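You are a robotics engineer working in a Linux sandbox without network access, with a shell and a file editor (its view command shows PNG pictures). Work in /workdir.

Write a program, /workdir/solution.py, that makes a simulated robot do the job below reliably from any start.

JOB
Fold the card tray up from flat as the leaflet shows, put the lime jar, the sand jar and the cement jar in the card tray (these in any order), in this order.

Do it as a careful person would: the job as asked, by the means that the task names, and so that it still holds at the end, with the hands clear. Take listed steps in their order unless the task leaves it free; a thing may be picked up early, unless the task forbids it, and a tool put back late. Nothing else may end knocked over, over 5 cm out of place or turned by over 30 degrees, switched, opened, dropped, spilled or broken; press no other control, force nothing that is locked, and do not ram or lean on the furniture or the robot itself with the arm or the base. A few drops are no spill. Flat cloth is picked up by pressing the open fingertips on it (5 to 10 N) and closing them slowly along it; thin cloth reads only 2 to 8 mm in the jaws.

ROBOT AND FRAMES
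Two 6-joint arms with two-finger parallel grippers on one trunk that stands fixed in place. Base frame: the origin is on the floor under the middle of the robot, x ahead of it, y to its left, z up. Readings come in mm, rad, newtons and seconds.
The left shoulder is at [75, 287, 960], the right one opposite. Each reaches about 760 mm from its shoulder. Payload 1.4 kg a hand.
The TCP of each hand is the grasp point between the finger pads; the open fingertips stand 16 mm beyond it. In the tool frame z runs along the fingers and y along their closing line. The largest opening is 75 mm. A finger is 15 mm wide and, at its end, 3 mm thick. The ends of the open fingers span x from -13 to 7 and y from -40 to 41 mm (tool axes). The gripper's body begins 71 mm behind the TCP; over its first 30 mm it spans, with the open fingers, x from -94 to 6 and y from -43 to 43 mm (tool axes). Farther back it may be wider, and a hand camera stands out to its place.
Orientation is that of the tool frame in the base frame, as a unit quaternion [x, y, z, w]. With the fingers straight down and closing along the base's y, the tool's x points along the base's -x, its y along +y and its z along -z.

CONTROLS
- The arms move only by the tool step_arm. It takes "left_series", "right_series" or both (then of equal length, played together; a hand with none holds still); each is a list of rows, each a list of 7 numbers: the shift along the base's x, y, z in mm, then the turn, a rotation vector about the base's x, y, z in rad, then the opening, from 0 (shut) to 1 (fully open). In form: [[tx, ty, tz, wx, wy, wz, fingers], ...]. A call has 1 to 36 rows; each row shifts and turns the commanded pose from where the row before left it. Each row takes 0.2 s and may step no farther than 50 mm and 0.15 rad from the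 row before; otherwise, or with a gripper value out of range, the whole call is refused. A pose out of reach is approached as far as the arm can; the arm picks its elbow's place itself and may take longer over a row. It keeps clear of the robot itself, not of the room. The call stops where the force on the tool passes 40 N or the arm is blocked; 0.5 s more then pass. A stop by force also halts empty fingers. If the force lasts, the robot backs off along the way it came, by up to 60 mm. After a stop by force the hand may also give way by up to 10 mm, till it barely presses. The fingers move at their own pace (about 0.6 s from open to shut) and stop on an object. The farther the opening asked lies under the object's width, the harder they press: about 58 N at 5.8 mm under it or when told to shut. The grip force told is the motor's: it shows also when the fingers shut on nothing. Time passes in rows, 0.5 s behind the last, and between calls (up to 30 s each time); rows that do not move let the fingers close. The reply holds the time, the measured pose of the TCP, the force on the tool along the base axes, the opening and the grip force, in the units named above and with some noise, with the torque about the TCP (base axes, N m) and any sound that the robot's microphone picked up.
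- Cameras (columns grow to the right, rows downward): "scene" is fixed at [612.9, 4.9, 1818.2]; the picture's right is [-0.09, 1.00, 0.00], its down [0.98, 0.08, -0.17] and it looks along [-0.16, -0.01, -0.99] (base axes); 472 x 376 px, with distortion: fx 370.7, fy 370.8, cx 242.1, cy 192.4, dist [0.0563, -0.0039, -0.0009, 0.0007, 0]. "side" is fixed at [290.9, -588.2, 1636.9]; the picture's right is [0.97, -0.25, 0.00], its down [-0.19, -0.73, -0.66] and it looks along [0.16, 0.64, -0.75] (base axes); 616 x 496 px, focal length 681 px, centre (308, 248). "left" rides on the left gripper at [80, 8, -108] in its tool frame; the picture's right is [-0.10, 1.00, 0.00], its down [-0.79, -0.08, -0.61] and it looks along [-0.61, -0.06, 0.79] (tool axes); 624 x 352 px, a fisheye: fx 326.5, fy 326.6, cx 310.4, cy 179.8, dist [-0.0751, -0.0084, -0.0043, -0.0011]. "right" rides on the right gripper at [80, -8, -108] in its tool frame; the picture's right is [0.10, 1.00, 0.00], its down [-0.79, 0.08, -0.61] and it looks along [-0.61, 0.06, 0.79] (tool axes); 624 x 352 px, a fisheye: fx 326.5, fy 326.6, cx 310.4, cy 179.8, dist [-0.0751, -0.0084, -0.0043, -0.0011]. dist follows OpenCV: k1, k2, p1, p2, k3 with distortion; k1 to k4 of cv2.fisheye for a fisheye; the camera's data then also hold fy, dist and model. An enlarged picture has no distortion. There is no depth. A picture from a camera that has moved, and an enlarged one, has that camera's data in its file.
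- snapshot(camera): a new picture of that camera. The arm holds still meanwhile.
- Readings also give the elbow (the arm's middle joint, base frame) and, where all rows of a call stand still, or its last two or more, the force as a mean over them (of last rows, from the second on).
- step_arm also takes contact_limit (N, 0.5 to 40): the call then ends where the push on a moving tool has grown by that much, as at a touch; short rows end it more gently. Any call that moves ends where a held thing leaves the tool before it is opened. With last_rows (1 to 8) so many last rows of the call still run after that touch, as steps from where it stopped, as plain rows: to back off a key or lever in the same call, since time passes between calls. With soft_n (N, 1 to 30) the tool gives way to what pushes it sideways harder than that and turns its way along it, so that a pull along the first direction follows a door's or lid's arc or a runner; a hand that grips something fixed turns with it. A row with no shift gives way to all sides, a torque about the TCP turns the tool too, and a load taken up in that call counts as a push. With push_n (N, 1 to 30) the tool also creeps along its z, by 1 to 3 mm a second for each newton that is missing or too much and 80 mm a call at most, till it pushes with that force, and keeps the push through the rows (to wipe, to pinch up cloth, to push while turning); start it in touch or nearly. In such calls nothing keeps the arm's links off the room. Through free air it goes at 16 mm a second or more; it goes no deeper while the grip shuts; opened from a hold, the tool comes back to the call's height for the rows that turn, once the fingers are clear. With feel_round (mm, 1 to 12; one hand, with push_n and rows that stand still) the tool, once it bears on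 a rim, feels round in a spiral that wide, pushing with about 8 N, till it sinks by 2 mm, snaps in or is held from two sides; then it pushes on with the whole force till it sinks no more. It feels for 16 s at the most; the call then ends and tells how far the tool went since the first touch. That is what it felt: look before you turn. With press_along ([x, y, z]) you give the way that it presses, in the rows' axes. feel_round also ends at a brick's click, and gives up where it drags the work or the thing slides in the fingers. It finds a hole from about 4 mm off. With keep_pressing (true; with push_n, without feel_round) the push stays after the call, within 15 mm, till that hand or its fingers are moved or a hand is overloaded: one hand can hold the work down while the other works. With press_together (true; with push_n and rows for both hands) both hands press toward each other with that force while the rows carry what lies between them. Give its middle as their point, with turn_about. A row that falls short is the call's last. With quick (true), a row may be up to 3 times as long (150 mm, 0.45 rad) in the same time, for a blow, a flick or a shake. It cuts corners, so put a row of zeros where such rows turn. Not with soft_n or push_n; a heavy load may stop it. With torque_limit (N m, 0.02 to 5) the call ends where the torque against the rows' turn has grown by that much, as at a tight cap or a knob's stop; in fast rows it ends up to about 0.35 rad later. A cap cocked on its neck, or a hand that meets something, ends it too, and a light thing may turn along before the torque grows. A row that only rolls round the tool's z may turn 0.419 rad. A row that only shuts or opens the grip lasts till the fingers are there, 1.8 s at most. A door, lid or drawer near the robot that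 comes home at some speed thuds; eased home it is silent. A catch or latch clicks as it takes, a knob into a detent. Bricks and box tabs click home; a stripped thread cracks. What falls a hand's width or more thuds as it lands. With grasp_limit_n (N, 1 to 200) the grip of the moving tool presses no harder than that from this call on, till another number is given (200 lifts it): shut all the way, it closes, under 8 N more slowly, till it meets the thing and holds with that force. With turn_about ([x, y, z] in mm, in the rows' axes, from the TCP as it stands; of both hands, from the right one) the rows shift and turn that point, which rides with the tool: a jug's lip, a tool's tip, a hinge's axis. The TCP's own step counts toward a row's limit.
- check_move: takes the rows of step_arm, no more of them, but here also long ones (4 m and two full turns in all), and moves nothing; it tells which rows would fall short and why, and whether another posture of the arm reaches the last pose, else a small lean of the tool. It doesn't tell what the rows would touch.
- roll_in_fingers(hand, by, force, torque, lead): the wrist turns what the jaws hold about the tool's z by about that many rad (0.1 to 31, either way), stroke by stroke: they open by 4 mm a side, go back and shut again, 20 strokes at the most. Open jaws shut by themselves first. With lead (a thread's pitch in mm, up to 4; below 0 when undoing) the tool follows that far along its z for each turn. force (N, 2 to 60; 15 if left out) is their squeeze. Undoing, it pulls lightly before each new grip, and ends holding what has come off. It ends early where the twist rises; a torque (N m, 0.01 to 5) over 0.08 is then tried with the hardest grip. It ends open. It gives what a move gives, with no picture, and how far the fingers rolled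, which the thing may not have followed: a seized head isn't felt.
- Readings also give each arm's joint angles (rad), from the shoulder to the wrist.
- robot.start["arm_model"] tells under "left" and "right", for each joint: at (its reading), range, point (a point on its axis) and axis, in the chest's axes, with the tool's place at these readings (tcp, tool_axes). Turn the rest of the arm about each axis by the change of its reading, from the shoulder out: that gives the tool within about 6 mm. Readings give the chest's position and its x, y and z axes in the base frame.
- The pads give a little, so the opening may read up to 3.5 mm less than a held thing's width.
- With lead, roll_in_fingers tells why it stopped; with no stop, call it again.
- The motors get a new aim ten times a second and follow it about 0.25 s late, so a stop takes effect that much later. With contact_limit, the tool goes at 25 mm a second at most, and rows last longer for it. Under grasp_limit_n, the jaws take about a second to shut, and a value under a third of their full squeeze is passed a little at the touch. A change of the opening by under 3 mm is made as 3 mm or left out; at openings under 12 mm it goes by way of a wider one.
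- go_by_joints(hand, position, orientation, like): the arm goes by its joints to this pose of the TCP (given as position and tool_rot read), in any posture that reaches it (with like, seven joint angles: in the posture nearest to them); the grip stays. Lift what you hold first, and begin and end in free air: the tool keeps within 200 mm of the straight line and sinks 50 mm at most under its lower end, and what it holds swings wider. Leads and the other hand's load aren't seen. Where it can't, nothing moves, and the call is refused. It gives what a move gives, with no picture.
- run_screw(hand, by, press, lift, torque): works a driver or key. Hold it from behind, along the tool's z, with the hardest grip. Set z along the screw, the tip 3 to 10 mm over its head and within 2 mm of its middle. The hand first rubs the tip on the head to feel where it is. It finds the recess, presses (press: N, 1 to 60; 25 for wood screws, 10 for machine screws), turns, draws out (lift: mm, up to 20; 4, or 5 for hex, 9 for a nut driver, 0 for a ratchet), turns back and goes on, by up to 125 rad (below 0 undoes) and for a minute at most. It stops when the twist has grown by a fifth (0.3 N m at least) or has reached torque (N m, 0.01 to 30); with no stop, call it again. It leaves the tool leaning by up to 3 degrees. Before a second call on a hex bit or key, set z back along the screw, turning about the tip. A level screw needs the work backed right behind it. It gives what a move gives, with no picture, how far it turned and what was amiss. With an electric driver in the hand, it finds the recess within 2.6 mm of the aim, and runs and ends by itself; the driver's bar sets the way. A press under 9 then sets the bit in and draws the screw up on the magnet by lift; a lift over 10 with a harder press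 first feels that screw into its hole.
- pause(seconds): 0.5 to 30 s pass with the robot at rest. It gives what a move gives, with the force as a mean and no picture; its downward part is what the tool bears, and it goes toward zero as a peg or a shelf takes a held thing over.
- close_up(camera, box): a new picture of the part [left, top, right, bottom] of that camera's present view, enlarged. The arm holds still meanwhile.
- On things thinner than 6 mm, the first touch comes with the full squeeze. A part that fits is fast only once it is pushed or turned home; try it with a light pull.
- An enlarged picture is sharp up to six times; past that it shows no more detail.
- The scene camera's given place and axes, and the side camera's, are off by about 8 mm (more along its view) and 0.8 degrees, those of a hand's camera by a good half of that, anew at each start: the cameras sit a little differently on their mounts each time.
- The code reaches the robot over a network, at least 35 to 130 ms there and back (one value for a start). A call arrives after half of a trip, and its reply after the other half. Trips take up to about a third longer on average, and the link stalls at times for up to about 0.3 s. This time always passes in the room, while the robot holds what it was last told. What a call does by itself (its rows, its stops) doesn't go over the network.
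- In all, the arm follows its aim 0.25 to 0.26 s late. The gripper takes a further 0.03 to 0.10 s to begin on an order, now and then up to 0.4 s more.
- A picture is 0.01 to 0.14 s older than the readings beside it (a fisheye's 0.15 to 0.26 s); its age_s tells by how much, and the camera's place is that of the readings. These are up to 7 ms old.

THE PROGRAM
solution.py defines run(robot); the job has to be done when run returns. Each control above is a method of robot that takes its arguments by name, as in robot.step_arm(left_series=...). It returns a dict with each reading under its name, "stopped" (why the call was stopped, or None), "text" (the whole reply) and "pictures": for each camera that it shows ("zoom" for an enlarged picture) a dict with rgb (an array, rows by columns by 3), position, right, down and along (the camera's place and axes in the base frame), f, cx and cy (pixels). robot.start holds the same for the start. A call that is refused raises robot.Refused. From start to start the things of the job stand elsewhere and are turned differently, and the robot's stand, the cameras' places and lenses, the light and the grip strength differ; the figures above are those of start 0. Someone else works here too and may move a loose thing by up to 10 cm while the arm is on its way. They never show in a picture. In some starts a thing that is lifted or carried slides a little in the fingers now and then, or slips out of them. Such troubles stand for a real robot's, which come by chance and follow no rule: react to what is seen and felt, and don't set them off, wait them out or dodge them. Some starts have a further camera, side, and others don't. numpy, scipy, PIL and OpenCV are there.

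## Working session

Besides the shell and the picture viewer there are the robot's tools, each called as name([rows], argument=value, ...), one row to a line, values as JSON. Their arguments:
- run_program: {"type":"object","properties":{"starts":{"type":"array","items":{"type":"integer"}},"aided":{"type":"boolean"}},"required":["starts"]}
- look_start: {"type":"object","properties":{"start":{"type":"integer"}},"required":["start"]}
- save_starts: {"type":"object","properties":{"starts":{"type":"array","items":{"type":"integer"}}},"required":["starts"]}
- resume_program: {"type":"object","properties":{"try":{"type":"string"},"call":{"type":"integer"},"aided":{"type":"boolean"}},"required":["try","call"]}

Start 0 reads:
t: 0.0
left_position: [252.4, 103.9, 1020.8]
left_tool_rot: [0.002, 1.0, -0.008, 0.003]
left_ft_force: [0.1, -0.5, 0.0]
left_ft_torque: [-0.01, -0.03, 0.0]
left_width: 75.1
left_finger_force: 0.0
left_joint angles: [0.689, 0.131, 0.0, 1.522, 1.475, 1.562, 0.686]
left_elbow: [101.8, 264.8, 1222.0]
right_position: [252.3, -473.5, 992.0]
right_tool_rot: [0.001, 1.0, -0.007, -0.001]
right_ft_force: [-0.3, 0.8, 0.2]
right_ft_torque: [-0.03, 0.0, -0.03]
right_width: 75.1
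right_finger_force: 0.0
right_joint angles: [-0.627, 0.075, 0.0, 1.702, 1.36, 1.583, -0.625]
right_elbow: [91.9, -322.9, 1223.1]
chest position: [-0.1, 0.1, 960.0]
chest axes: [[1.0, 0.0, 0.0], [0.0, 1.0, 0.0], [0.0, 0.0, 1.0]]
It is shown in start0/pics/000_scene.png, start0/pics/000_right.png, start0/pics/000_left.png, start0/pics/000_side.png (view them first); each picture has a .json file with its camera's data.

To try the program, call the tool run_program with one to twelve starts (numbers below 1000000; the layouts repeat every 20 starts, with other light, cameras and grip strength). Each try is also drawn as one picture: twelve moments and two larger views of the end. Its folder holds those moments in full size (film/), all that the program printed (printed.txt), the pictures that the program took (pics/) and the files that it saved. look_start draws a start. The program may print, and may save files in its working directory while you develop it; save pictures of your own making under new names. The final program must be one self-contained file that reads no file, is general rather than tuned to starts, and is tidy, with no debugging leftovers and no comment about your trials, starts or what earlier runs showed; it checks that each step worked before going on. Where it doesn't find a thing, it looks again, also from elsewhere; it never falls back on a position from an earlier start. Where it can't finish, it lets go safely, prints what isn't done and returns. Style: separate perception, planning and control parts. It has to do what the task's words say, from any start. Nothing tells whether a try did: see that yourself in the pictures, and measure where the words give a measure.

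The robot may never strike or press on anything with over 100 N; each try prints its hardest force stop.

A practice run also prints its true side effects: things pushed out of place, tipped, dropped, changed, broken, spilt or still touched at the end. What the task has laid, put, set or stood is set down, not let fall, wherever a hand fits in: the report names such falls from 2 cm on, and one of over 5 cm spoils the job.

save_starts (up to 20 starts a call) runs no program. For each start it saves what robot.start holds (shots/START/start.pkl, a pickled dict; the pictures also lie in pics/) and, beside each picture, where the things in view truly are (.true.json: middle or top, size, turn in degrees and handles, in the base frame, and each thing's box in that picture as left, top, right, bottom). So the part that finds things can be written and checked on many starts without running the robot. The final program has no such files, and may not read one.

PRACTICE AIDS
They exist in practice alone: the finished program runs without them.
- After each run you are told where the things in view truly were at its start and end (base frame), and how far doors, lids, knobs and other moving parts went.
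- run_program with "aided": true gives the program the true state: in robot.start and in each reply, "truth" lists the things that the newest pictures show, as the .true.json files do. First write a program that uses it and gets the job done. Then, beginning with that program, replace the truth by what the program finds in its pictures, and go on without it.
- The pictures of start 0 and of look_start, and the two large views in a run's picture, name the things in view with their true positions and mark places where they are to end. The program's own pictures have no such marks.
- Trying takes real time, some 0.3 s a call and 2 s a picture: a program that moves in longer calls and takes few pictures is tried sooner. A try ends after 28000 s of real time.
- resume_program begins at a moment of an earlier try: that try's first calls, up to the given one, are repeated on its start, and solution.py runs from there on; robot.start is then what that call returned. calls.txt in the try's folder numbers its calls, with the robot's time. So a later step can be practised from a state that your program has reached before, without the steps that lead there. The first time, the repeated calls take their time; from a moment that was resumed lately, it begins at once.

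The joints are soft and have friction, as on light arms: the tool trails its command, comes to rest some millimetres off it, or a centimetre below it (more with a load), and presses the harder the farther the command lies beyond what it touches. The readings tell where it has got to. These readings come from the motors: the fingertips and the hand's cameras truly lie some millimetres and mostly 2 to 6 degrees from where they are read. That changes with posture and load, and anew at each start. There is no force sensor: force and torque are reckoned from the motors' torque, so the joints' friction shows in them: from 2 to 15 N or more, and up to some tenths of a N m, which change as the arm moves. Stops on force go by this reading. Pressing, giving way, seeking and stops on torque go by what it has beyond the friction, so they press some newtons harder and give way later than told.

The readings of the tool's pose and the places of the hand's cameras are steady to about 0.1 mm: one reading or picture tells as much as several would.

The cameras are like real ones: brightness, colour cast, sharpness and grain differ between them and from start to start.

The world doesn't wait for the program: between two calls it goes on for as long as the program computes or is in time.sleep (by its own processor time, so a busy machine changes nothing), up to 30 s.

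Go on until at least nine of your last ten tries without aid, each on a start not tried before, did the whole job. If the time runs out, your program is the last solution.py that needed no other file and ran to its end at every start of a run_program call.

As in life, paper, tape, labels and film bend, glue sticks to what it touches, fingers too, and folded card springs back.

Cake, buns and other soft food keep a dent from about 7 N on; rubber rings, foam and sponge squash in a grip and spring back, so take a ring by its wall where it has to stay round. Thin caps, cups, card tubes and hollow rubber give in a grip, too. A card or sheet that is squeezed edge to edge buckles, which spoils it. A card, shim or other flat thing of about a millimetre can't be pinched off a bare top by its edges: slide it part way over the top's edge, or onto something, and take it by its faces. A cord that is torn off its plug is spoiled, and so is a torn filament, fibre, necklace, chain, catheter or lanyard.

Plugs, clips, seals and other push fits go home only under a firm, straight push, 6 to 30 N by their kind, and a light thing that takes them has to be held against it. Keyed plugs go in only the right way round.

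```bash
cd /workdir; ls -laR . | head -50; for f in start0/pics/*.json; do echo $f; cat $f; echo; done
```

```text
.:
total 16
drwxr-xr-x  4 agent agent 4096 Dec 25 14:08 .
drwxr-xr-x 22 root  root  4096 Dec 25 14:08 ..
drwxr-xr-x  2 agent agent 4096 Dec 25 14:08 pics
drwxr-xr-x  3 agent agent 4096 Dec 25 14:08 start0

./pics:
total 8
drwxr-xr-x 2 agent agent 4096 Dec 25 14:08 .
drwxr-xr-x 4 agent agent 4096 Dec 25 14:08 ..

./start0:
total 12
drwxr-xr-x 3 agent agent 4096 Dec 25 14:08 .
drwxr-xr-x 4 agent agent 4096 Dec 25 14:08 ..
drwxr-xr-x 2 agent agent 4096 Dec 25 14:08 pics

./start0/pics:
total 1276
drwxr-xr-x 2 agent agent   4096 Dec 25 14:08 .
drwxr-xr-x 3 agent agent   4096 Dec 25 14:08 ..
-rw-r--r-- 1 agent agent    277 Jan  1  1970 000_left.json
-rw-r--r-- 1 agent agent 320097 Jan  1  1970 000_left.png
-rw-r--r-- 1 agent agent    275 Jan  1  1970 000_right.json
-rw-r--r-- 1 agent agent 268305 Jan  1  1970 000_right.png
-rw-r--r-- 1 agent agent    272 Jan  1  1970 000_scene.json
-rw-r--r-- 1 agent agent 252025 Jan  1  1970 000_scene.png
-rw-r--r-- 1 agent agent    196 Jan  1  1970 000_side.json
-rw-r--r-- 1 agent agent 432816 Jan  1  1970 000_side.png
start0/pics/000_left.json
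{"position": [171.3, 113.1, 1128.6], "right": [0.1005, 0.9949, -0.0141], "down": [0.7831, -0.0704, 0.6179], "along": [0.6136, -0.0732, -0.7862], "f": 326.5, "cx": 310.4, "cy": 179.8, "fy": 326.6, "dist": [-0.0751, -0.0084, -0.0043, -0.0011], "model": "fisheye", "age_s": 0.181}
start0/pics/000_right.json
{"position": [172.3, -479.4, 1100.2], "right": [-0.0954, 0.9954, -0.0132], "down": [0.7878, 0.0835, 0.6102], "along": [0.6085, 0.0478, -0.7921], "f": 326.5, "cx": 310.4, "cy": 179.8, "fy": 326.6, "dist": [-0.0751, -0.0084, -0.0043, -0.0011], "model": "fisheye", "age_s": 0.2}
start0/pics/000_scene.json
{"position": [612.9, 4.9, 1818.2], "right": [-0.086, 0.9963, 0.0], "down": [0.9826, 0.0848, -0.1654], "along": [-0.1648, -0.0142, -0.9862], "f": 370.7, "cx": 242.1, "cy": 192.4, "fy": 370.8, "dist": [0.0563, -0.0039, -0.0009, 0.0007, 0], "model": "radial", "age_s": 0.054}
start0/pics/000_side.json
{"position": [290.9, -588.2, 1636.9], "right": [0.9684, -0.2494, 0.0], "down": [-0.1881, -0.7302, -0.6568], "along": [0.1638, 0.6361, -0.754], "f": 681.4, "cx": 308.0, "cy": 248.0, "age_s": 0.027}
```

View /workdir/start0/pics/000_scene.png

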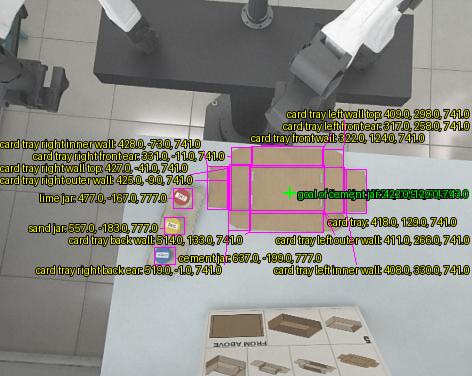

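View /workdir/start0/pics/000_side.png

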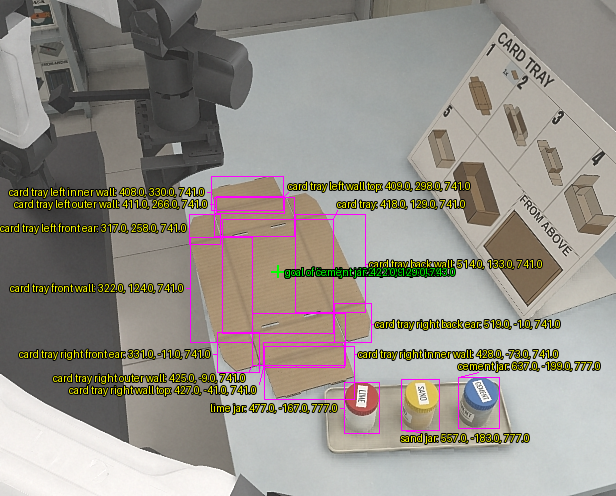

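View /workdir/start0/pics/000_left.png

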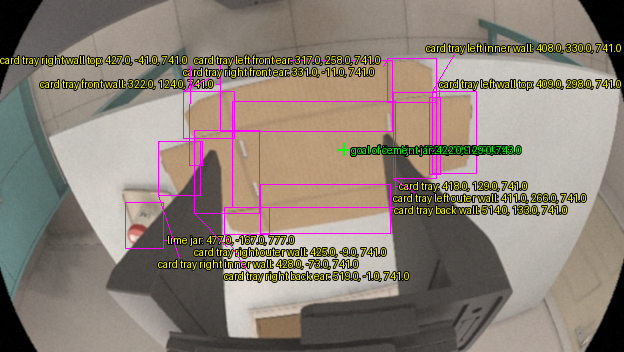

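View /workdir/start0/pics/000_right.png

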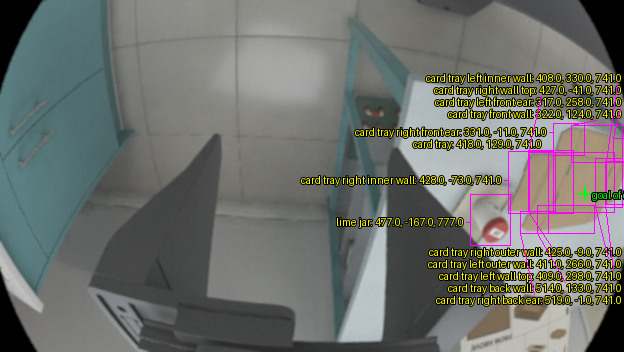

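save_starts(starts=[0,1,2,3,4,5,6,7,8,9,10,11,12,13,14,15,16,17,18,19])

```text
shots/0: start.pkl, pics/000_scene.true.json, pics/000_right.true.json, pics/000_left.true.json, pics/000_side.true.json
shots/1: start.pkl, pics/000_scene.true.json, pics/000_right.true.json, pics/000_left.true.json, pics/000_side.true.json
shots/2: start.pkl, pics/000_scene.true.json, pics/000_right.true.json, pics/000_left.true.json, pics/000_side.true.json
shots/3: start.pkl, pics/000_scene.true.json, pics/000_right.true.json, pics/000_left.true.json, pics/000_side.true.json
shots/4: start.pkl, pics/000_scene.true.json, pics/000_right.true.json, pics/000_left.true.json, pics/000_side.true.json
shots/5: start.pkl, pics/000_scene.true.json, pics/000_right.true.json, pics/000_left.true.json, pics/000_side.true.json
shots/6: start.pkl, pics/000_scene.true.json, pics/000_right.true.json, pics/000_left.true.json, pics/000_side.true.json
shots/7: start.pkl, pics/000_scene.true.json, pics/000_right.true.json, pics/000_left.true.json, pics/000_side.true.json
shots/8: start.pkl, pics/000_scene.true.json, pics/000_right.true.json, pics/000_left.true.json, pics/000_side.true.json
shots/9: start.pkl, pics/000_scene.true.json, pics/000_right.true.json, pics/000_left.true.json, pics/000_side.true.json
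shots/10: start.pkl, pics/000_scene.true.json, pics/000_right.true.json, pics/000_left.true.json, pics/000_side.true.json
shots/11: start.pkl, pics/000_scene.true.json, pics/000_right.true.json, pics/000_left.true.json, pics/000_side.true.json
shots/12: start.pkl, pics/000_scene.true.json, pics/000_right.true.json, pics/000_left.true.json, pics/000_side.true.json
shots/13: start.pkl, pics/000_scene.true.json, pics/000_right.true.json, pics/000_left.true.json, pics/000_side.true.json
shots/14: start.pkl, pics/000_scene.true.json, pics/000_right.true.json, pics/000_left.true.json, pics/000_side.true.json
shots/15: start.pkl, pics/000_scene.true.json, pics/000_right.true.json, pics/000_left.true.json, pics/000_side.true.json
shots/16: start.pkl, pics/000_scene.true.json, pics/000_right.true.json, pics/000_left.true.json, pics/000_side.true.json
shots/17: start.pkl, pics/000_scene.true.json, pics/000_right.true.json, pics/000_left.true.json, pics/000_side.true.json
shots/18: start.pkl, pics/000_scene.true.json, pics/000_right.true.json, pics/000_left.true.json, pics/000_side.true.json
shots/19: start.pkl, pics/000_scene.true.json, pics/000_right.true.json, pics/000_left.true.json, pics/000_side.true.json
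```

```bash
cd /workdir; ls -R shots | head -40; python3 -c "import cv2, scipy, numpy; print(cv2.__version__, scipy.__version__, numpy.__version__)"; nproc; free -g; pip list 2>/dev/null
```

```text
shots:
0
1
10
11
12
13
14
15
16
17
18
19
2
3
4
5
6
7
8
9

shots/0:
pics
start.pkl

shots/0/pics:
000_left.json
000_left.png
000_left.true.json
000_right.json
000_right.png
000_right.true.json
000_scene.json
000_scene.png
000_scene.true.json
000_side.json
000_side.png
000_side.true.json

4.12.0 1.16.1 2.3.5
2
               total        used        free      shared  buff/cache   available
Mem:               3           0           3           0           0           3
Swap:              0           0           0
```

```bash
cd /workdir; cat shots/0/pics/000_scene.true.json; echo; python3 -c "
import pickle
s=pickle.load(open('shots/0/start.pkl','rb'))
for k,v in s.items():
    if k=='pictures':
        for c,p in v.items(): print(c,{a:(b if a!='rgb' else b.shape) for a,b in p.items()})
    else: print(k,repr(v))
"
```

```text
{"time_s": 0.0, "things": [{"name": "card tray", "centre": [418.0, 129.0, 741.0], "size": [216.0, 133.0, 3.0], "yaw": -87.0, "tilt": 0, "foot_top_z": [740.0, 743.0], "box": [249, 165, 324, 213]}, {"name": "lime jar", "centre": [477.0, -167.0, 777.0], "size": [45.0, 45.0, 66.0], "yaw": -102.0, "tilt": 0, "foot_top_z": [744.0, 810.0], "box": [173, 188, 192, 208]}, {"name": "card tray inside", "top": [422.0, 129.0, 743.0], "size": [172.0, 106.0], "yaw": -87.0}, {"name": "sand jar", "centre": [557.0, -183.0, 777.0], "size": [45.0, 45.0, 66.0], "yaw": -102.0, "tilt": 0, "foot_top_z": [744.0, 810.0], "box": [164, 217, 184, 234]}, {"name": "cement jar", "centre": [637.0, -199.0, 777.0], "size": [45.0, 45.0, 66.0], "yaw": -102.0, "tilt": 0, "foot_top_z": [744.0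, 810.0], "box": [154, 247, 175, 264]}, {"name": "card tray front wall", "centre": [322.0, 124.0, 741.0], "moves": "turns", "axis": [-0.05, 1.0, 0.0], "pivot": [352.0, 125.0, 741.0], "now": 0.0, "shut_open": [90.0, 0.0], "box": [251, 146, 323, 167]}, {"name": "card tray right front ear", "centre": [331.0, -11.0, 741.0], "handles": [[336.0, -35.0, 741.0]], "moves": "turns", "axis": [-1.0, -0.05, 0.0], "pivot": [327.0, 19.0, 741.0], "now": 0.0, "shut_open": [90.0, 0.0], "box": [231, 147, 252, 165]}, {"name": "card tray left front ear", "centre": [317.0, 258.0, 741.0], "handles": [[320.0, 283.0, 741.0]], "moves": "turns", "axis": [1.0, 0.05, 0.0], "pivot": [316.0, 228.0, 741.0], "now": 0.0, "shut_open": [90.0, 0.0], "box": [322, 149, 343, 167]}, {"name": "card tray right outer wall", "centre": [425.0, -9.0, 741.0], "moves": "turns", "axis": [-1.0, -0.05, 0.0], "pivot": [424.0, 20.0, 741.0], "now": 0.0, "shut_open": [90.0, 0.0], "box": [229, 164, 250, 210]}, {"name": "card tray left outer wall", "centre": [411.0, 266.0, 741.0], "moves": "turns", "axis": [1.0, 0.05, 0.0], "pivot": [412.0, 237.0, 741.0], "now": 0.0, "shut_open": [90.0, 0.0], "box": [324, 167, 344, 213]}, {"name": "card tray right wall top", "centre": [427.0, -41.0, 741.0], "moves": "turns", "axis": [-1.0, -0.05, 0.0], "pivot": [427.0, -38.0, 741.0], "now": 0.0, "shut_open": [90.0, 0.0], "box": [227, 166, 231, 209]}, {"name": "card tray left wall top", "centre": [409.0, 298.0, 741.0], "moves": "turns", "axis": [1.0, 0.05, 0.0], "pivot": [409.0, 295.0, 741.0], "now": 0.0, "shut_open": [90.0, 0.0], "box": [343, 169, 346, 213]}, {"name": "card tray right inner wall", "centre": [428.0, -73.0, 741.0], "handles": [[429.0, -94.0, 741.0]], "moves": "turns", "axis": [-1.0, -0.05, 0.0], "pivot": [427.0, -44.0, 741.0], "now":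 0.0, "shut_open": [90.0, 0.0], "box": [207, 166, 228, 209]}, {"name": "card tray back wall", "centre": [514.0, 133.0, 741.0], "moves": "turns", "axis": [0.05, -1.0, 0.0], "pivot": [484.0, 132.0, 741.0], "now": 0.0, "shut_open": [90.0, 0.0], "box": [249, 210, 323, 232]}, {"name": "card tray left inner wall", "centre": [408.0, 330.0, 741.0], "handles": [[406.0, 351.0, 741.0]], "moves": "turns", "axis": [1.0, 0.05, 0.0], "pivot": [409.0, 301.0, 741.0], "now": 0.0, "shut_open": [90.0, 0.0], "box": [346, 169, 366, 213]}, {"name": "card tray right back ear", "centre": [519.0, -1.0, 741.0], "handles": [[516.0, -26.0, 741.0]], "moves": "turns", "axis": [-1.0, -0.05, 0.0], "pivot": [520.0, 29.0, 741.0], "now": 0.0, "shut_open": [90.0, 0.0], "box": [228, 210, 250, 230]}]}
stopped None
text 't: 0.0\nleft_position: [252.4, 103.9, 1020.8]\nleft_tool_rot: [0.002, 1.0, -0.008, 0.003]\nleft_ft_force: [0.1, -0.5, 0.0]\nleft_ft_torque: [-0.01, -0.03, 0.0]\nleft_width: 75.1\nleft_finger_force: 0.0\nleft_joint angles: [0.689, 0.131, 0.0, 1.522, 1.475, 1.562, 0.686]\nleft_elbow: [101.8, 264.8, 1222.0]\nright_position: [252.3, -473.5, 992.0]\nright_tool_rot: [0.001, 1.0, -0.007, -0.001]\nright_ft_force: [-0.3, 0.8, 0.2]\nright_ft_torque: [-0.03, 0.0, -0.03]\nright_width: 75.1\nright_finger_force: 0.0\nright_joint angles: [-0.627, 0.075, 0.0, 1.702, 1.36, 1.583, -0.625]\nright_elbow: [91.9, -322.9, 1223.1]\nchest position: [-0.1, 0.1, 960.0]\nchest axes: [[1.0, 0.0, 0.0], [0.0, 1.0, 0.0], [0.0, 0.0, 1.0]]'
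t 0.0
left_position [252.4, 103.9, 1020.8]
left_tool_rot [0.002, 1.0, -0.008, 0.003]
left_ft_force [0.1, -0.5, 0.0]
left_ft_torque [-0.01, -0.03, 0.0]
left_width 75.1
left_finger_force 0.0
left_joint angles [0.689, 0.131, 0.0, 1.522, 1.475, 1.562, 0.686]
left_elbow [101.8, 264.8, 1222.0]
right_position [252.3, -473.5, 992.0]
right_tool_rot [0.001, 1.0, -0.007, -0.001]
right_ft_force [-0.3, 0.8, 0.2]
right_ft_torque [-0.03, 0.0, -0.03]
right_width 75.1
right_finger_force 0.0
right_joint angles [-0.627, 0.075, 0.0, 1.702, 1.36, 1.583, -0.625]
right_elbow [91.9, -322.9, 1223.1]
chest position [-0.1, 0.1, 960.0]
chest axes [[1.0, 0.0, 0.0], [0.0, 1.0, 0.0], [0.0, 0.0, 1.0]]
scene {'position': array([ 612.9,    4.9, 1818.2]), 'right': array([-0.086 ,  0.9963,  0.    ]), 'down': array([ 0.9826,  0.0848, -0.1654]), 'along': array([-0.1648, -0.0142, -0.9862]), 'f': 370.7, 'cx': 242.1, 'cy': 192.4, 'fy': 370.8, 'dist': array([ 0.0563, -0.0039, -0.0009,  0.0007,  0.    ]), 'model': 'radial', 'age_s': 0.054, 'rgb': (376, 472, 3)}
right {'position': array([ 172.3, -479.4, 1100.2]), 'right': array([-0.0954,  0.9954, -0.0132]), 'down': array([0.7878, 0.0835, 0.6102]), 'along': array([ 0.6085,  0.0478, -0.7921]), 'f': 326.5, 'cx': 310.4, 'cy': 179.8, 'fy': 326.6, 'dist': array([-0.0751, -0.0084, -0.0043, -0.0011]), 'model': 'fisheye', 'age_s': 0.2, 'rgb': (352, 624, 3)}
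left {'position': array([ 171.3,  113.1, 1128.6]), 'right': array([ 0.1005,  0.9949, -0.0141]), 'down': array([ 0.7831, -0.0704,  0.6179]), 'along': array([ 0.6136, -0.0732, -0.7862]), 'f': 326.5, 'cx': 310.4, 'cy': 179.8, 'fy': 326.6, 'dist': array([-0.0751, -0.0084, -0.0043, -0.0011]), 'model': 'fisheye', 'age_s': 0.181, 'rgb': (352, 624, 3)}
side {'position': array([ 290.9, -588.2, 1636.9]), 'right': array([ 0.9684, -0.2494,  0.    ]), 'down': array([-0.1881, -0.7302, -0.6568]), 'along': array([ 0.1638,  0.6361, -0.754 ]), 'f': 681.4, 'cx': 308.0, 'cy': 248.0, 'age_s': 0.027, 'rgb': (496, 616, 3)}
arm_model {'left': {'at': [0.68888, 0.1316, 0.0, 1.52123, 1.47533, 1.56207, 0.68539], 'range': [[-2.58309, 3.01942], [-1.53589, 2.05949], [0.0, 0.0], [0.03491, 3.05433], [-1.53589, 1.53589], [0.03491, 3.10669], [-2.05949, 2.05949]], 'point': [[60.0, 300.0, -40.9], [75.4, 287.3, 0.0], [75.4, 287.3, 0.0], [102.2, 265.3, 261.7], [294.5, 106.9, 301.5], [325.7, 81.2, 228.0], [295.4, 105.8, 192.2]], 'axis': [[0.0, 0.0, -1.0], [0.6356, 0.772, 0.0], [0.0, 0.0, 0.0], [0.6356, 0.772, 0.0], [0.6356, 0.772, 0.0], [0.7719, -0.6356, 0.0134], [-0.0049, 0.0152, 0.9999]], 'slides': [False, False, False, False, False, False, False], 'tcp': [252.1, 103.9, 61.0], 'tool_axes': [[-1.0, 0.0034, -0.0049], [0.0035, 0.9999, -0.0152], [0.0049, -0.0152, -0.9999]]}, 'right': {'at': [-0.62657, 0.07435, 0.0, 1.70117, 1.35979, 1.58284, -0.62396], 'range': [[-2.58309, 3.01942], [-1.53589, 2.05949], [0.0, 0.0], [0.03491, 3.05433], [-1.53589, 1.53589], [0.03491, 3.10669], [-2.05949, 2.05949]], 'point': [[60.0, -300.0, -40.9], [76.2, -311.7, 0.0], [76.2, -311.7, 0.0], [92.1, -323.2, 263.3], [296.3, -471.0, 272.2], [328.7, -494.5, 198.5], [296.6, -471.8, 162.9]], 'axis': [[0.0, 0.0, 1.0], [0.5863, 0.8101, 0.0],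 [0.0, 0.0, 0.0], [0.5863, 0.8101, 0.0], [0.5863, 0.8101, 0.0], [-0.8101, 0.5863, -0.0063], [-0.002, -0.0135, -0.9999]], 'slides': [False, False, False, False, False, False, False], 'tcp': [252.4, -473.4, 32.0], 'tool_axes': [[-1.0, 0.0026, 0.0019], [0.0025, 0.9999, -0.0135], [-0.002, -0.0135, -0.9999]]}}
```

```bash
cd /workdir; python3 -c "
import cv2, numpy as np
ims=[cv2.imread(f'shots/{i}/pics/000_scene.png') for i in range(20)]
print([i.shape for i in ims])
H=max(i.shape[0] for i in ims);W=max(i.shape[1] for i in ims)
ims=[cv2.copyMakeBorder(i,0,H-i.shape[0],0,W-i.shape[1],0) for i in ims]
for k,i in enumerate(ims): cv2.putText(i,str(k),(5,25),0,0.9,(0,0,255),2)
m=np.vstack([np.hstack(ims[r*4:r*4+4]) for r in range(5)])
cv2.imwrite('pics/all_scene.png',m)
"
```

```text
[(376, 472, 3), (376, 472, 3), (376, 472, 3), (376, 472, 3), (376, 472, 3), (376, 472, 3), (376, 472, 3), (376, 472, 3), (376, 472, 3), (376, 472, 3), (376, 472, 3), (376, 472, 3), (376, 472, 3), (376, 472, 3), (376, 472, 3), (376, 472, 3), (376, 472, 3), (376, 472, 3), (376, 472, 3), (376, 472, 3)]
```

View /workdir/pics/all_scene.png

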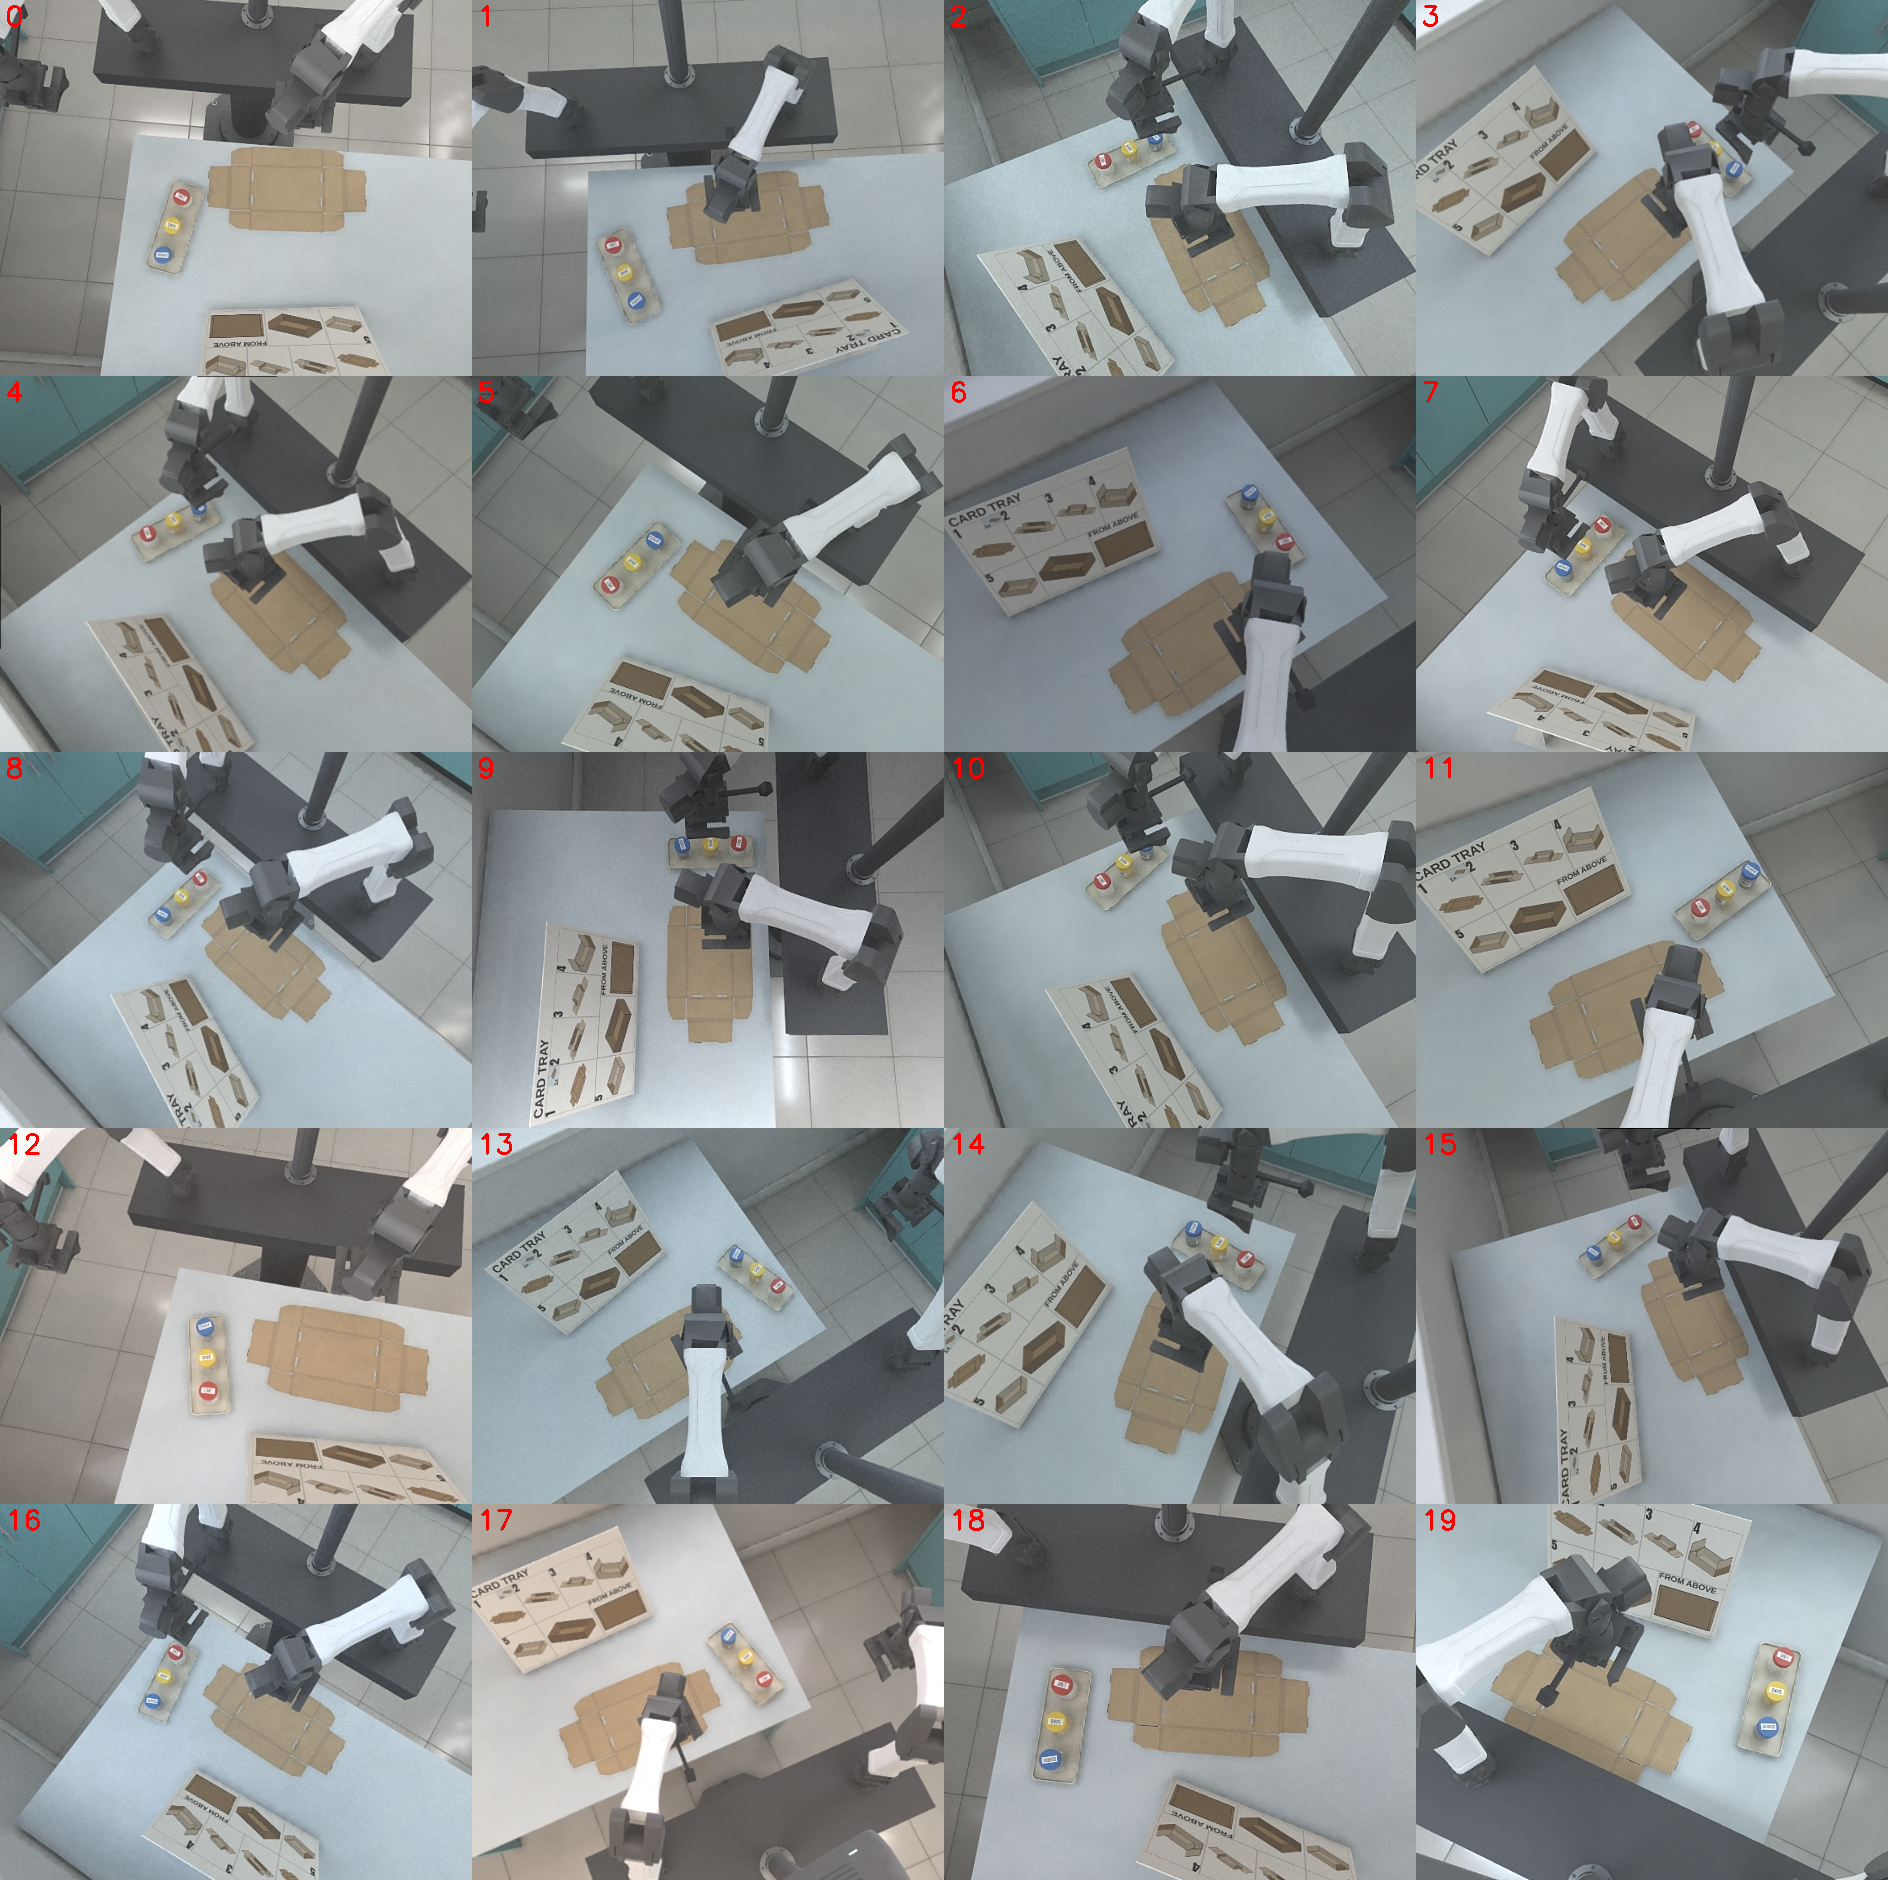

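```bash
cd /workdir; cat > tab.py <<'E'
import json,pickle,glob,numpy as np
for i in range(20):
    T={}
    for f in glob.glob(f'shots/{i}/pics/*.true.json'):
        for t in json.load(open(f))['things']: T[t['name']]=t
    s=pickle.load(open(f'shots/{i}/start.pkl','rb'))
    c=T['card tray']
    print(i,'tray',c['centre'],c['size'],c['yaw'],'| jars',[T[n+' jar']['centre'] if n+' jar' in T else None for n in('lime','sand','cement')],T['sand jar']['size'])
    print('    L',s['left_position'],'R',s['right_position'],'chest',s['chest position'],s['chest axes'][0],list(s['pictures']), [n for n in T if not n.startswith('card tray') and 'jar' not in n])
    yaw=np.radians(c['yaw']+90); R=np.array([[np.cos(yaw),np.sin(yaw)],[-np.sin(yaw),np.cos(yaw)]])
    out=[]
    for n in ['front wall','back wall','right outer wall','right wall top','right inner wall','left outer wall','left wall top','left inner wall','right front ear']:
        t=T.get('card tray '+n)
        if t: out.append((n,np.round(R@(np.array(t['pivot'][:2])-c['centre'][:2]),0).tolist(),np.round(R@(np.array(t['centre'][:2])-c['centre'][:2]),0).tolist()))
    if i<4: print('   ',out)
    print('     scene',s['pictures']['scene']['position'],s['pictures']['scene']['f'], 'side', s['pictures']['side']['position'] if 'side' in s['pictures'] else None)
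E
python3 tab.py
```

```text
0 tray [418.0, 129.0, 741.0] [216.0, 133.0, 3.0] -87.0 | jars [[477.0, -167.0, 777.0], [557.0, -183.0, 777.0], [637.0, -199.0, 777.0]] [45.0, 45.0, 66.0]
    L [252.4, 103.9, 1020.8] R [252.3, -473.5, 992.0] chest [-0.1, 0.1, 960.0] [1.0, 0.0, 0.0] ['scene', 'right', 'left', 'side'] []
    [('front wall', [-66.0, -1.0], [-96.0, 0.0]), ('back wall', [66.0, -0.0], [96.0, -1.0]), ('right outer wall', [0.0, -109.0], [-0.0, -138.0]), ('right wall top', [0.0, -167.0], [0.0, -170.0]), ('right inner wall', [-0.0, -173.0], [-1.0, -202.0]), ('left outer wall', [-0.0, 108.0], [0.0, 137.0]), ('left wall top', [-0.0, 166.0], [-0.0, 169.0]), ('left inner wall', [0.0, 172.0], [1.0, 201.0]), ('right front ear', [-97.0, -105.0], [-94.0, -135.0])]
     scene [ 612.9    4.9 1818.2] 370.7 side [ 290.9 -588.2 1636.9]
1 tray [355.0, 174.0, 741.0] [216.0, 133.0, 3.0] -85.0 | jars [[428.0, -204.0, 777.0], [504.0, -174.0, 777.0], [580.0, -144.0, 777.0]] [45.0, 45.0, 66.0]
    L [312.4, 114.9, 952.6] R [326.7, -524.0, 951.4] chest [-0.1, -0.1, 960.0] [1.0, 0.0, 0.0] ['scene', 'right', 'left', 'side'] []
    [('front wall', [-66.0, -1.0], [-95.0, -1.0]), ('back wall', [66.0, 0.0], [95.0, -0.0]), ('right outer wall', [1.0, -108.0], [1.0, -138.0]), ('right wall top', [0.0, -167.0], [1.0, -171.0]), ('right inner wall', [1.0, -174.0], [1.0, -202.0]), ('left outer wall', [-1.0, 107.0], [-1.0, 137.0]), ('left wall top', [-2.0, 166.0], [-1.0, 170.0]), ('right front ear', [-96.0, -106.0], [-93.0, -135.0])]
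     scene [ 676.6   53.4 2176.9] 507.9 side [ 197.2 -677.7 1619.7]
2 tray [315.0, 130.0, 741.0] [216.0, 133.0, 3.0] -90.0 | jars [[488.0, -186.0, 777.0], [406.0, -189.0, 777.0], [324.0, -193.0, 777.0]] [45.0, 45.0, 66.0]
    L [307.5, 130.7, 952.8] R [301.8, -140.5, 982.4] chest [0.0, -0.0, 959.9] [1.0, 0.0, 0.0] ['scene', 'right', 'left', 'side'] []
    [('front wall', [-66.0, 0.0], [-96.0, 0.0]), ('back wall', [67.0, 0.0], [96.0, 0.0]), ('right outer wall', [0.0, -108.0], [0.0, -138.0]), ('right wall top', [0.0, -166.0], [0.0, -170.0]), ('right inner wall', [0.0, -173.0], [0.0, -202.0]), ('left outer wall', [0.0, 108.0], [0.0, 138.0]), ('left wall top', [0.0, 166.0], [0.0, 170.0]), ('right front ear', [-96.0, -105.0], [-94.0, -135.0])]
     scene [ 462.5  298.8 1723.9] 355.3 side [ -18.7  599.8 1459.1]
3 tray [415.0, 230.0, 741.0] [216.0, 133.0, 3.0] -90.0 | jars [[515.0, -83.0, 777.0], [433.0, -84.0, 777.0], [351.0, -85.0, 777.0]] [45.0, 45.0, 66.0]
    L [292.6, 160.6, 1004.9] R [322.4, -88.1, 952.9] chest [0.2, 0.1, 960.0] [1.0, 0.0, 0.0] ['scene', 'right', 'left', 'side'] []
    [('front wall', [-66.0, 0.0], [-96.0, 0.0]), ('back wall', [67.0, 0.0], [96.0, 0.0]), ('right outer wall', [0.0, -108.0], [0.0, -138.0]), ('right wall top', [0.0, -166.0], [0.0, -170.0]), ('right inner wall', [0.0, -173.0], [0.0, -202.0]), ('left outer wall', [0.0, 108.0], [0.0, 138.0]), ('left wall top', [0.0, 166.0], [0.0, 170.0]), ('right front ear', [-96.0, -105.0], [-94.0, -135.0])]
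     scene [ 196.4  339.7 1750.3] 366.6 side [ -68.   772.6 1377.9]
4 tray [315.0, 130.0, 741.0] [216.0, 133.0, 3.0] -90.0 | jars [[463.0, -250.0, 777.0], [383.0, -234.0, 777.0], [302.0, -219.0, 777.0]] [45.0, 45.0, 66.0]
    L [324.9, 71.6, 952.7] R [291.5, -162.8, 999.9] chest [-0.1, 0.1, 960.0] [1.0, 0.0, 0.0] ['scene', 'right', 'left', 'side'] []
     scene [ 640.   347.4 2019. ] 472.9 side [ 102.   987.9 1597.3]
5 tray [365.0, 230.0, 741.0] [216.0, 133.0, 3.0] -90.0 | jars [[537.0, -98.0, 777.0], [456.0, -86.0, 777.0], [375.0, -74.0, 777.0]] [45.0, 45.0, 66.0]
    L [279.8, 182.7, 1022.6] R [287.5, -425.9, 992.7] chest [-0.1, 0.0, 960.0] [1.0, 0.0, 0.0] ['scene', 'right', 'left', 'side'] []
     scene [ 462.3  163.9 1824.1] 389.1 side [  65.7  740.2 1394.1]
6 tray [395.0, 126.0, 741.0] [216.0, 133.0, 3.0] -88.0 | jars [[486.0, -180.0, 777.0], [568.0, -183.0, 777.0], [650.0, -186.0, 777.0]] [45.0, 45.0, 66.0]
    L [259.1, 83.4, 1019.4] R [252.6, -476.3, 1014.3] chest [0.1, 0.1, 960.1] [1.0, 0.0, 0.0] ['scene', 'right', 'left', 'side'] []
     scene [ 213.9  288.4 1836.6] 450.7 side [-168.1  933.3 1660.4]
7 tray [303.0, 123.0, 741.0] [216.0, 133.0, 3.0] -94.0 | jars [[248.0, -192.0, 777.0], [330.0, -194.0, 777.0], [412.0, -196.0, 777.0]] [45.0, 45.0, 66.0]
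    L [326.2, 76.5, 952.4] R [345.4, -191.1, 952.4] chest [0.2, 0.1, 960.1] [1.0, 0.0, 0.0] ['scene', 'right', 'left', 'side'] []
     scene [ 659.8  303.6 2071.5] 507.9 side [-541.8  853.  2044.8]
8 tray [365.0, 180.0, 741.0] [216.0, 133.0, 3.0] -90.0 | jars [[323.0, -140.0, 777.0], [405.0, -140.0, 777.0], [487.0, -140.0, 777.0]] [45.0, 45.0, 66.0]
    L [304.4, 139.2, 1005.7] R [305.8, -134.7, 982.1] chest [0.1, -0.2, 959.9] [1.0, 0.0, 0.0] ['scene', 'right', 'left', 'side'] []
     scene [ 556.   242.7 1735.5] 308.7 side [ 246.3  771.7 1450.8]
9 tray [365.0, 230.0, 741.0] [216.0, 133.0, 3.0] -90.0 | jars [[278.0, -105.0, 777.0], [360.0, -103.0, 777.0], [442.0, -101.0, 777.0]] [45.0, 45.0, 66.0]
    L [283.8, 176.2, 995.5] R [322.2, -86.4, 952.2] chest [0.1, -0.1, 959.8] [1.0, 0.0, 0.0] ['scene', 'right', 'left', 'side'] []
     scene [ 363.1  352.8 1787.9] 361.7 side [  35.8  796.  1518.7]
10 tray [315.0, 130.0, 741.0] [216.0, 133.0, 3.0] -90.0 | jars [[517.0, -206.0, 777.0], [439.0, -232.0, 777.0], [362.0, -258.0, 777.0]] [45.0, 45.0, 66.0]
    L [269.4, 50.3, 952.5] R [344.4, -192.3, 952.0] chest [-0.1, -0.0, 960.0] [1.0, 0.0, 0.0] ['scene', 'right', 'left', 'side'] []
     scene [ 518.3  295.5 1714.9] 351.2 side [  -9.6  679.1 1415. ]
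11 tray [465.0, 130.0, 741.0] [216.0, 133.0, 3.0] -90.0 | jars [[606.0, -122.0, 777.0], [626.0, -201.0, 777.0], [646.0, -280.0, 777.0]] [45.0, 45.0, 66.0]
    L [320.5, 86.8, 951.9] R [310.9, -540.2, 952.2] chest [0.0, -0.1, 960.0] [1.0, 0.0, 0.0] ['scene', 'right', 'left', 'side'] []
     scene [ 244.5  158.5 1817. ] 450.3 side [ 201.2 -743.6 1566.7]
12 tray [415.0, 180.0, 741.0] [216.0, 133.0, 3.0] -90.0 | jars [[579.0, -124.0, 777.0], [500.0, -146.0, 777.0], [421.0, -168.0, 777.0]] [45.0, 45.0, 66.0]
    L [294.3, 156.6, 1009.3] R [335.3, -513.9, 952.9] chest [-0.1, 0.1, 959.9] [1.0, 0.0, 0.0] ['scene', 'right', 'left', 'side'] []
     scene [ 7.2490e+02 -7.0000e-01  1.7956e+03] 409.2 side [ 191.7  692.3 1447.1]
13 tray [415.0, 230.0, 741.0] [216.0, 133.0, 3.0] -90.0 | jars [[426.0, -168.0, 777.0], [504.0, -142.0, 777.0], [582.0, -116.0, 777.0]] [45.0, 45.0, 66.0]
    L [299.4, 145.0, 1023.7] R [348.4, -498.5, 951.2] chest [-0.1, -0.2, 960.1] [1.0, 0.0, 0.0] ['scene', 'right', 'left', 'side'] []
     scene [ 218.   187.1 1822.9] 347.4 side [ 277.2 -635.7 1622.7]
14 tray [401.0, 73.0, 741.0] [216.0, 133.0, 3.0] -84.0 | jars [[338.0, -217.0, 777.0], [419.0, -233.0, 777.0], [500.0, -249.0, 777.0]] [45.0, 45.0, 66.0]
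    L [318.6, 101.3, 978.3] R [352.3, -239.2, 952.4] chest [0.1, -0.1, 960.0] [1.0, 0.0, 0.0] ['scene', 'right', 'left', 'side'] []
     scene [ 278.4  335.8 1729.2] 406.3 side [ 862.6 -191.5 1612. ]
15 tray [310.0, 75.0, 741.0] [216.0, 133.0, 3.0] -86.0 | jars [[385.0, -271.0, 777.0], [461.0, -242.0, 777.0], [538.0, -212.0, 777.0]] [45.0, 45.0, 66.0]
    L [272.1, 27.0, 953.0] R [308.2, -246.0, 1023.2] chest [0.0, -0.1, 960.0] [1.0, 0.0, 0.0] ['scene', 'right', 'left', 'side'] []
     scene [ 497.   303.7 1761.7] 335.1 side [ 133.4  773.5 1412.8]
16 tray [415.0, 130.0, 741.0] [216.0, 133.0, 3.0] -90.0 | jars [[417.0, -229.0, 777.0], [498.0, -213.0, 777.0], [579.0, -198.0, 777.0]] [45.0, 45.0, 66.0]
    L [319.4, 99.4, 952.7] R [337.1, -206.1, 952.4] chest [0.1, 0.1, 959.9] [1.0, 0.0, 0.0] ['scene', 'right', 'left', 'side'] []
     scene [ 583.3  104.6 1749.7] 318.2 side [ 277.3  754.5 1382.2]
17 tray [465.0, 180.0, 741.0] [216.0, 133.0, 3.0] -90.0 | jars [[413.0, -186.0, 777.0], [493.0, -165.0, 777.0], [572.0, -145.0, 777.0]] [45.0, 45.0, 66.0]
    L [315.1, 107.0, 952.7] R [265.2, -460.2, 973.6] chest [0.1, 0.1, 960.1] [1.0, 0.0004, 0.0] ['scene', 'right', 'left', 'side'] []
     scene [ 156.3   99.8 2173.7] 491.8 side [ 291.   792.  1370.6]
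18 tray [314.0, 124.0, 741.0] [216.0, 133.0, 3.0] -87.0 | jars [[331.0, -201.0, 777.0], [413.0, -200.0, 777.0], [495.0, -199.0, 777.0]] [45.0, 45.0, 66.0]
    L [259.0, 90.4, 1009.5] R [303.6, -552.8, 953.3] chest [0.1, -0.2, 960.1] [1.0, 0.0, 0.0] ['scene', 'right', 'left', 'side'] []
     scene [ 497.9   91.1 1889.9] 499.7 side [ 184.   885.7 1861.5]
19 tray [281.0, 178.0, 741.0] [216.0, 133.0, 3.0] -90.0 | jars [[556.0, -170.0, 777.0], [475.0, -184.0, 777.0], [394.0, -197.0, 777.0]] [45.0, 45.0, 66.0]
    L [297.0, 152.6, 1019.1] R [325.1, -525.2, 951.3] chest [0.0, -0.0, 960.1] [1.0, 0.0, 0.0] ['scene', 'right', 'left', 'side'] []
     scene [ 109.6  -52.5 1840.3] 493.4 side [ -22.6 -775.6 1940. ]
```

```bash
cd /workdir; cat > solution.py <<'E'
import numpy as np, cv2
def run(robot):
    r=robot.close_up(camera='side',box=[400,20,616,320])
    print(r['text'])
    r=robot.close_up(camera='side',box=[450,50,560,160])
    r=robot.close_up(camera='side',box=[506,110,616,250])
    r=robot.close_up(camera='side',box=[410,110,520,250])
    r=robot.close_up(camera='side',box=[180,170,400,410])
    r=robot.close_up(camera='scene',box=[195,135,380,245])
    r=robot.close_up(camera='scene',box=[195,296,400,376])
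    print({k:v for k,v in r['pictures']['zoom'].items() if k!='rgb'}, r['pictures']['zoom']['rgb'].shape)
    print(dir(robot))
E
```

```text
(no output)
```

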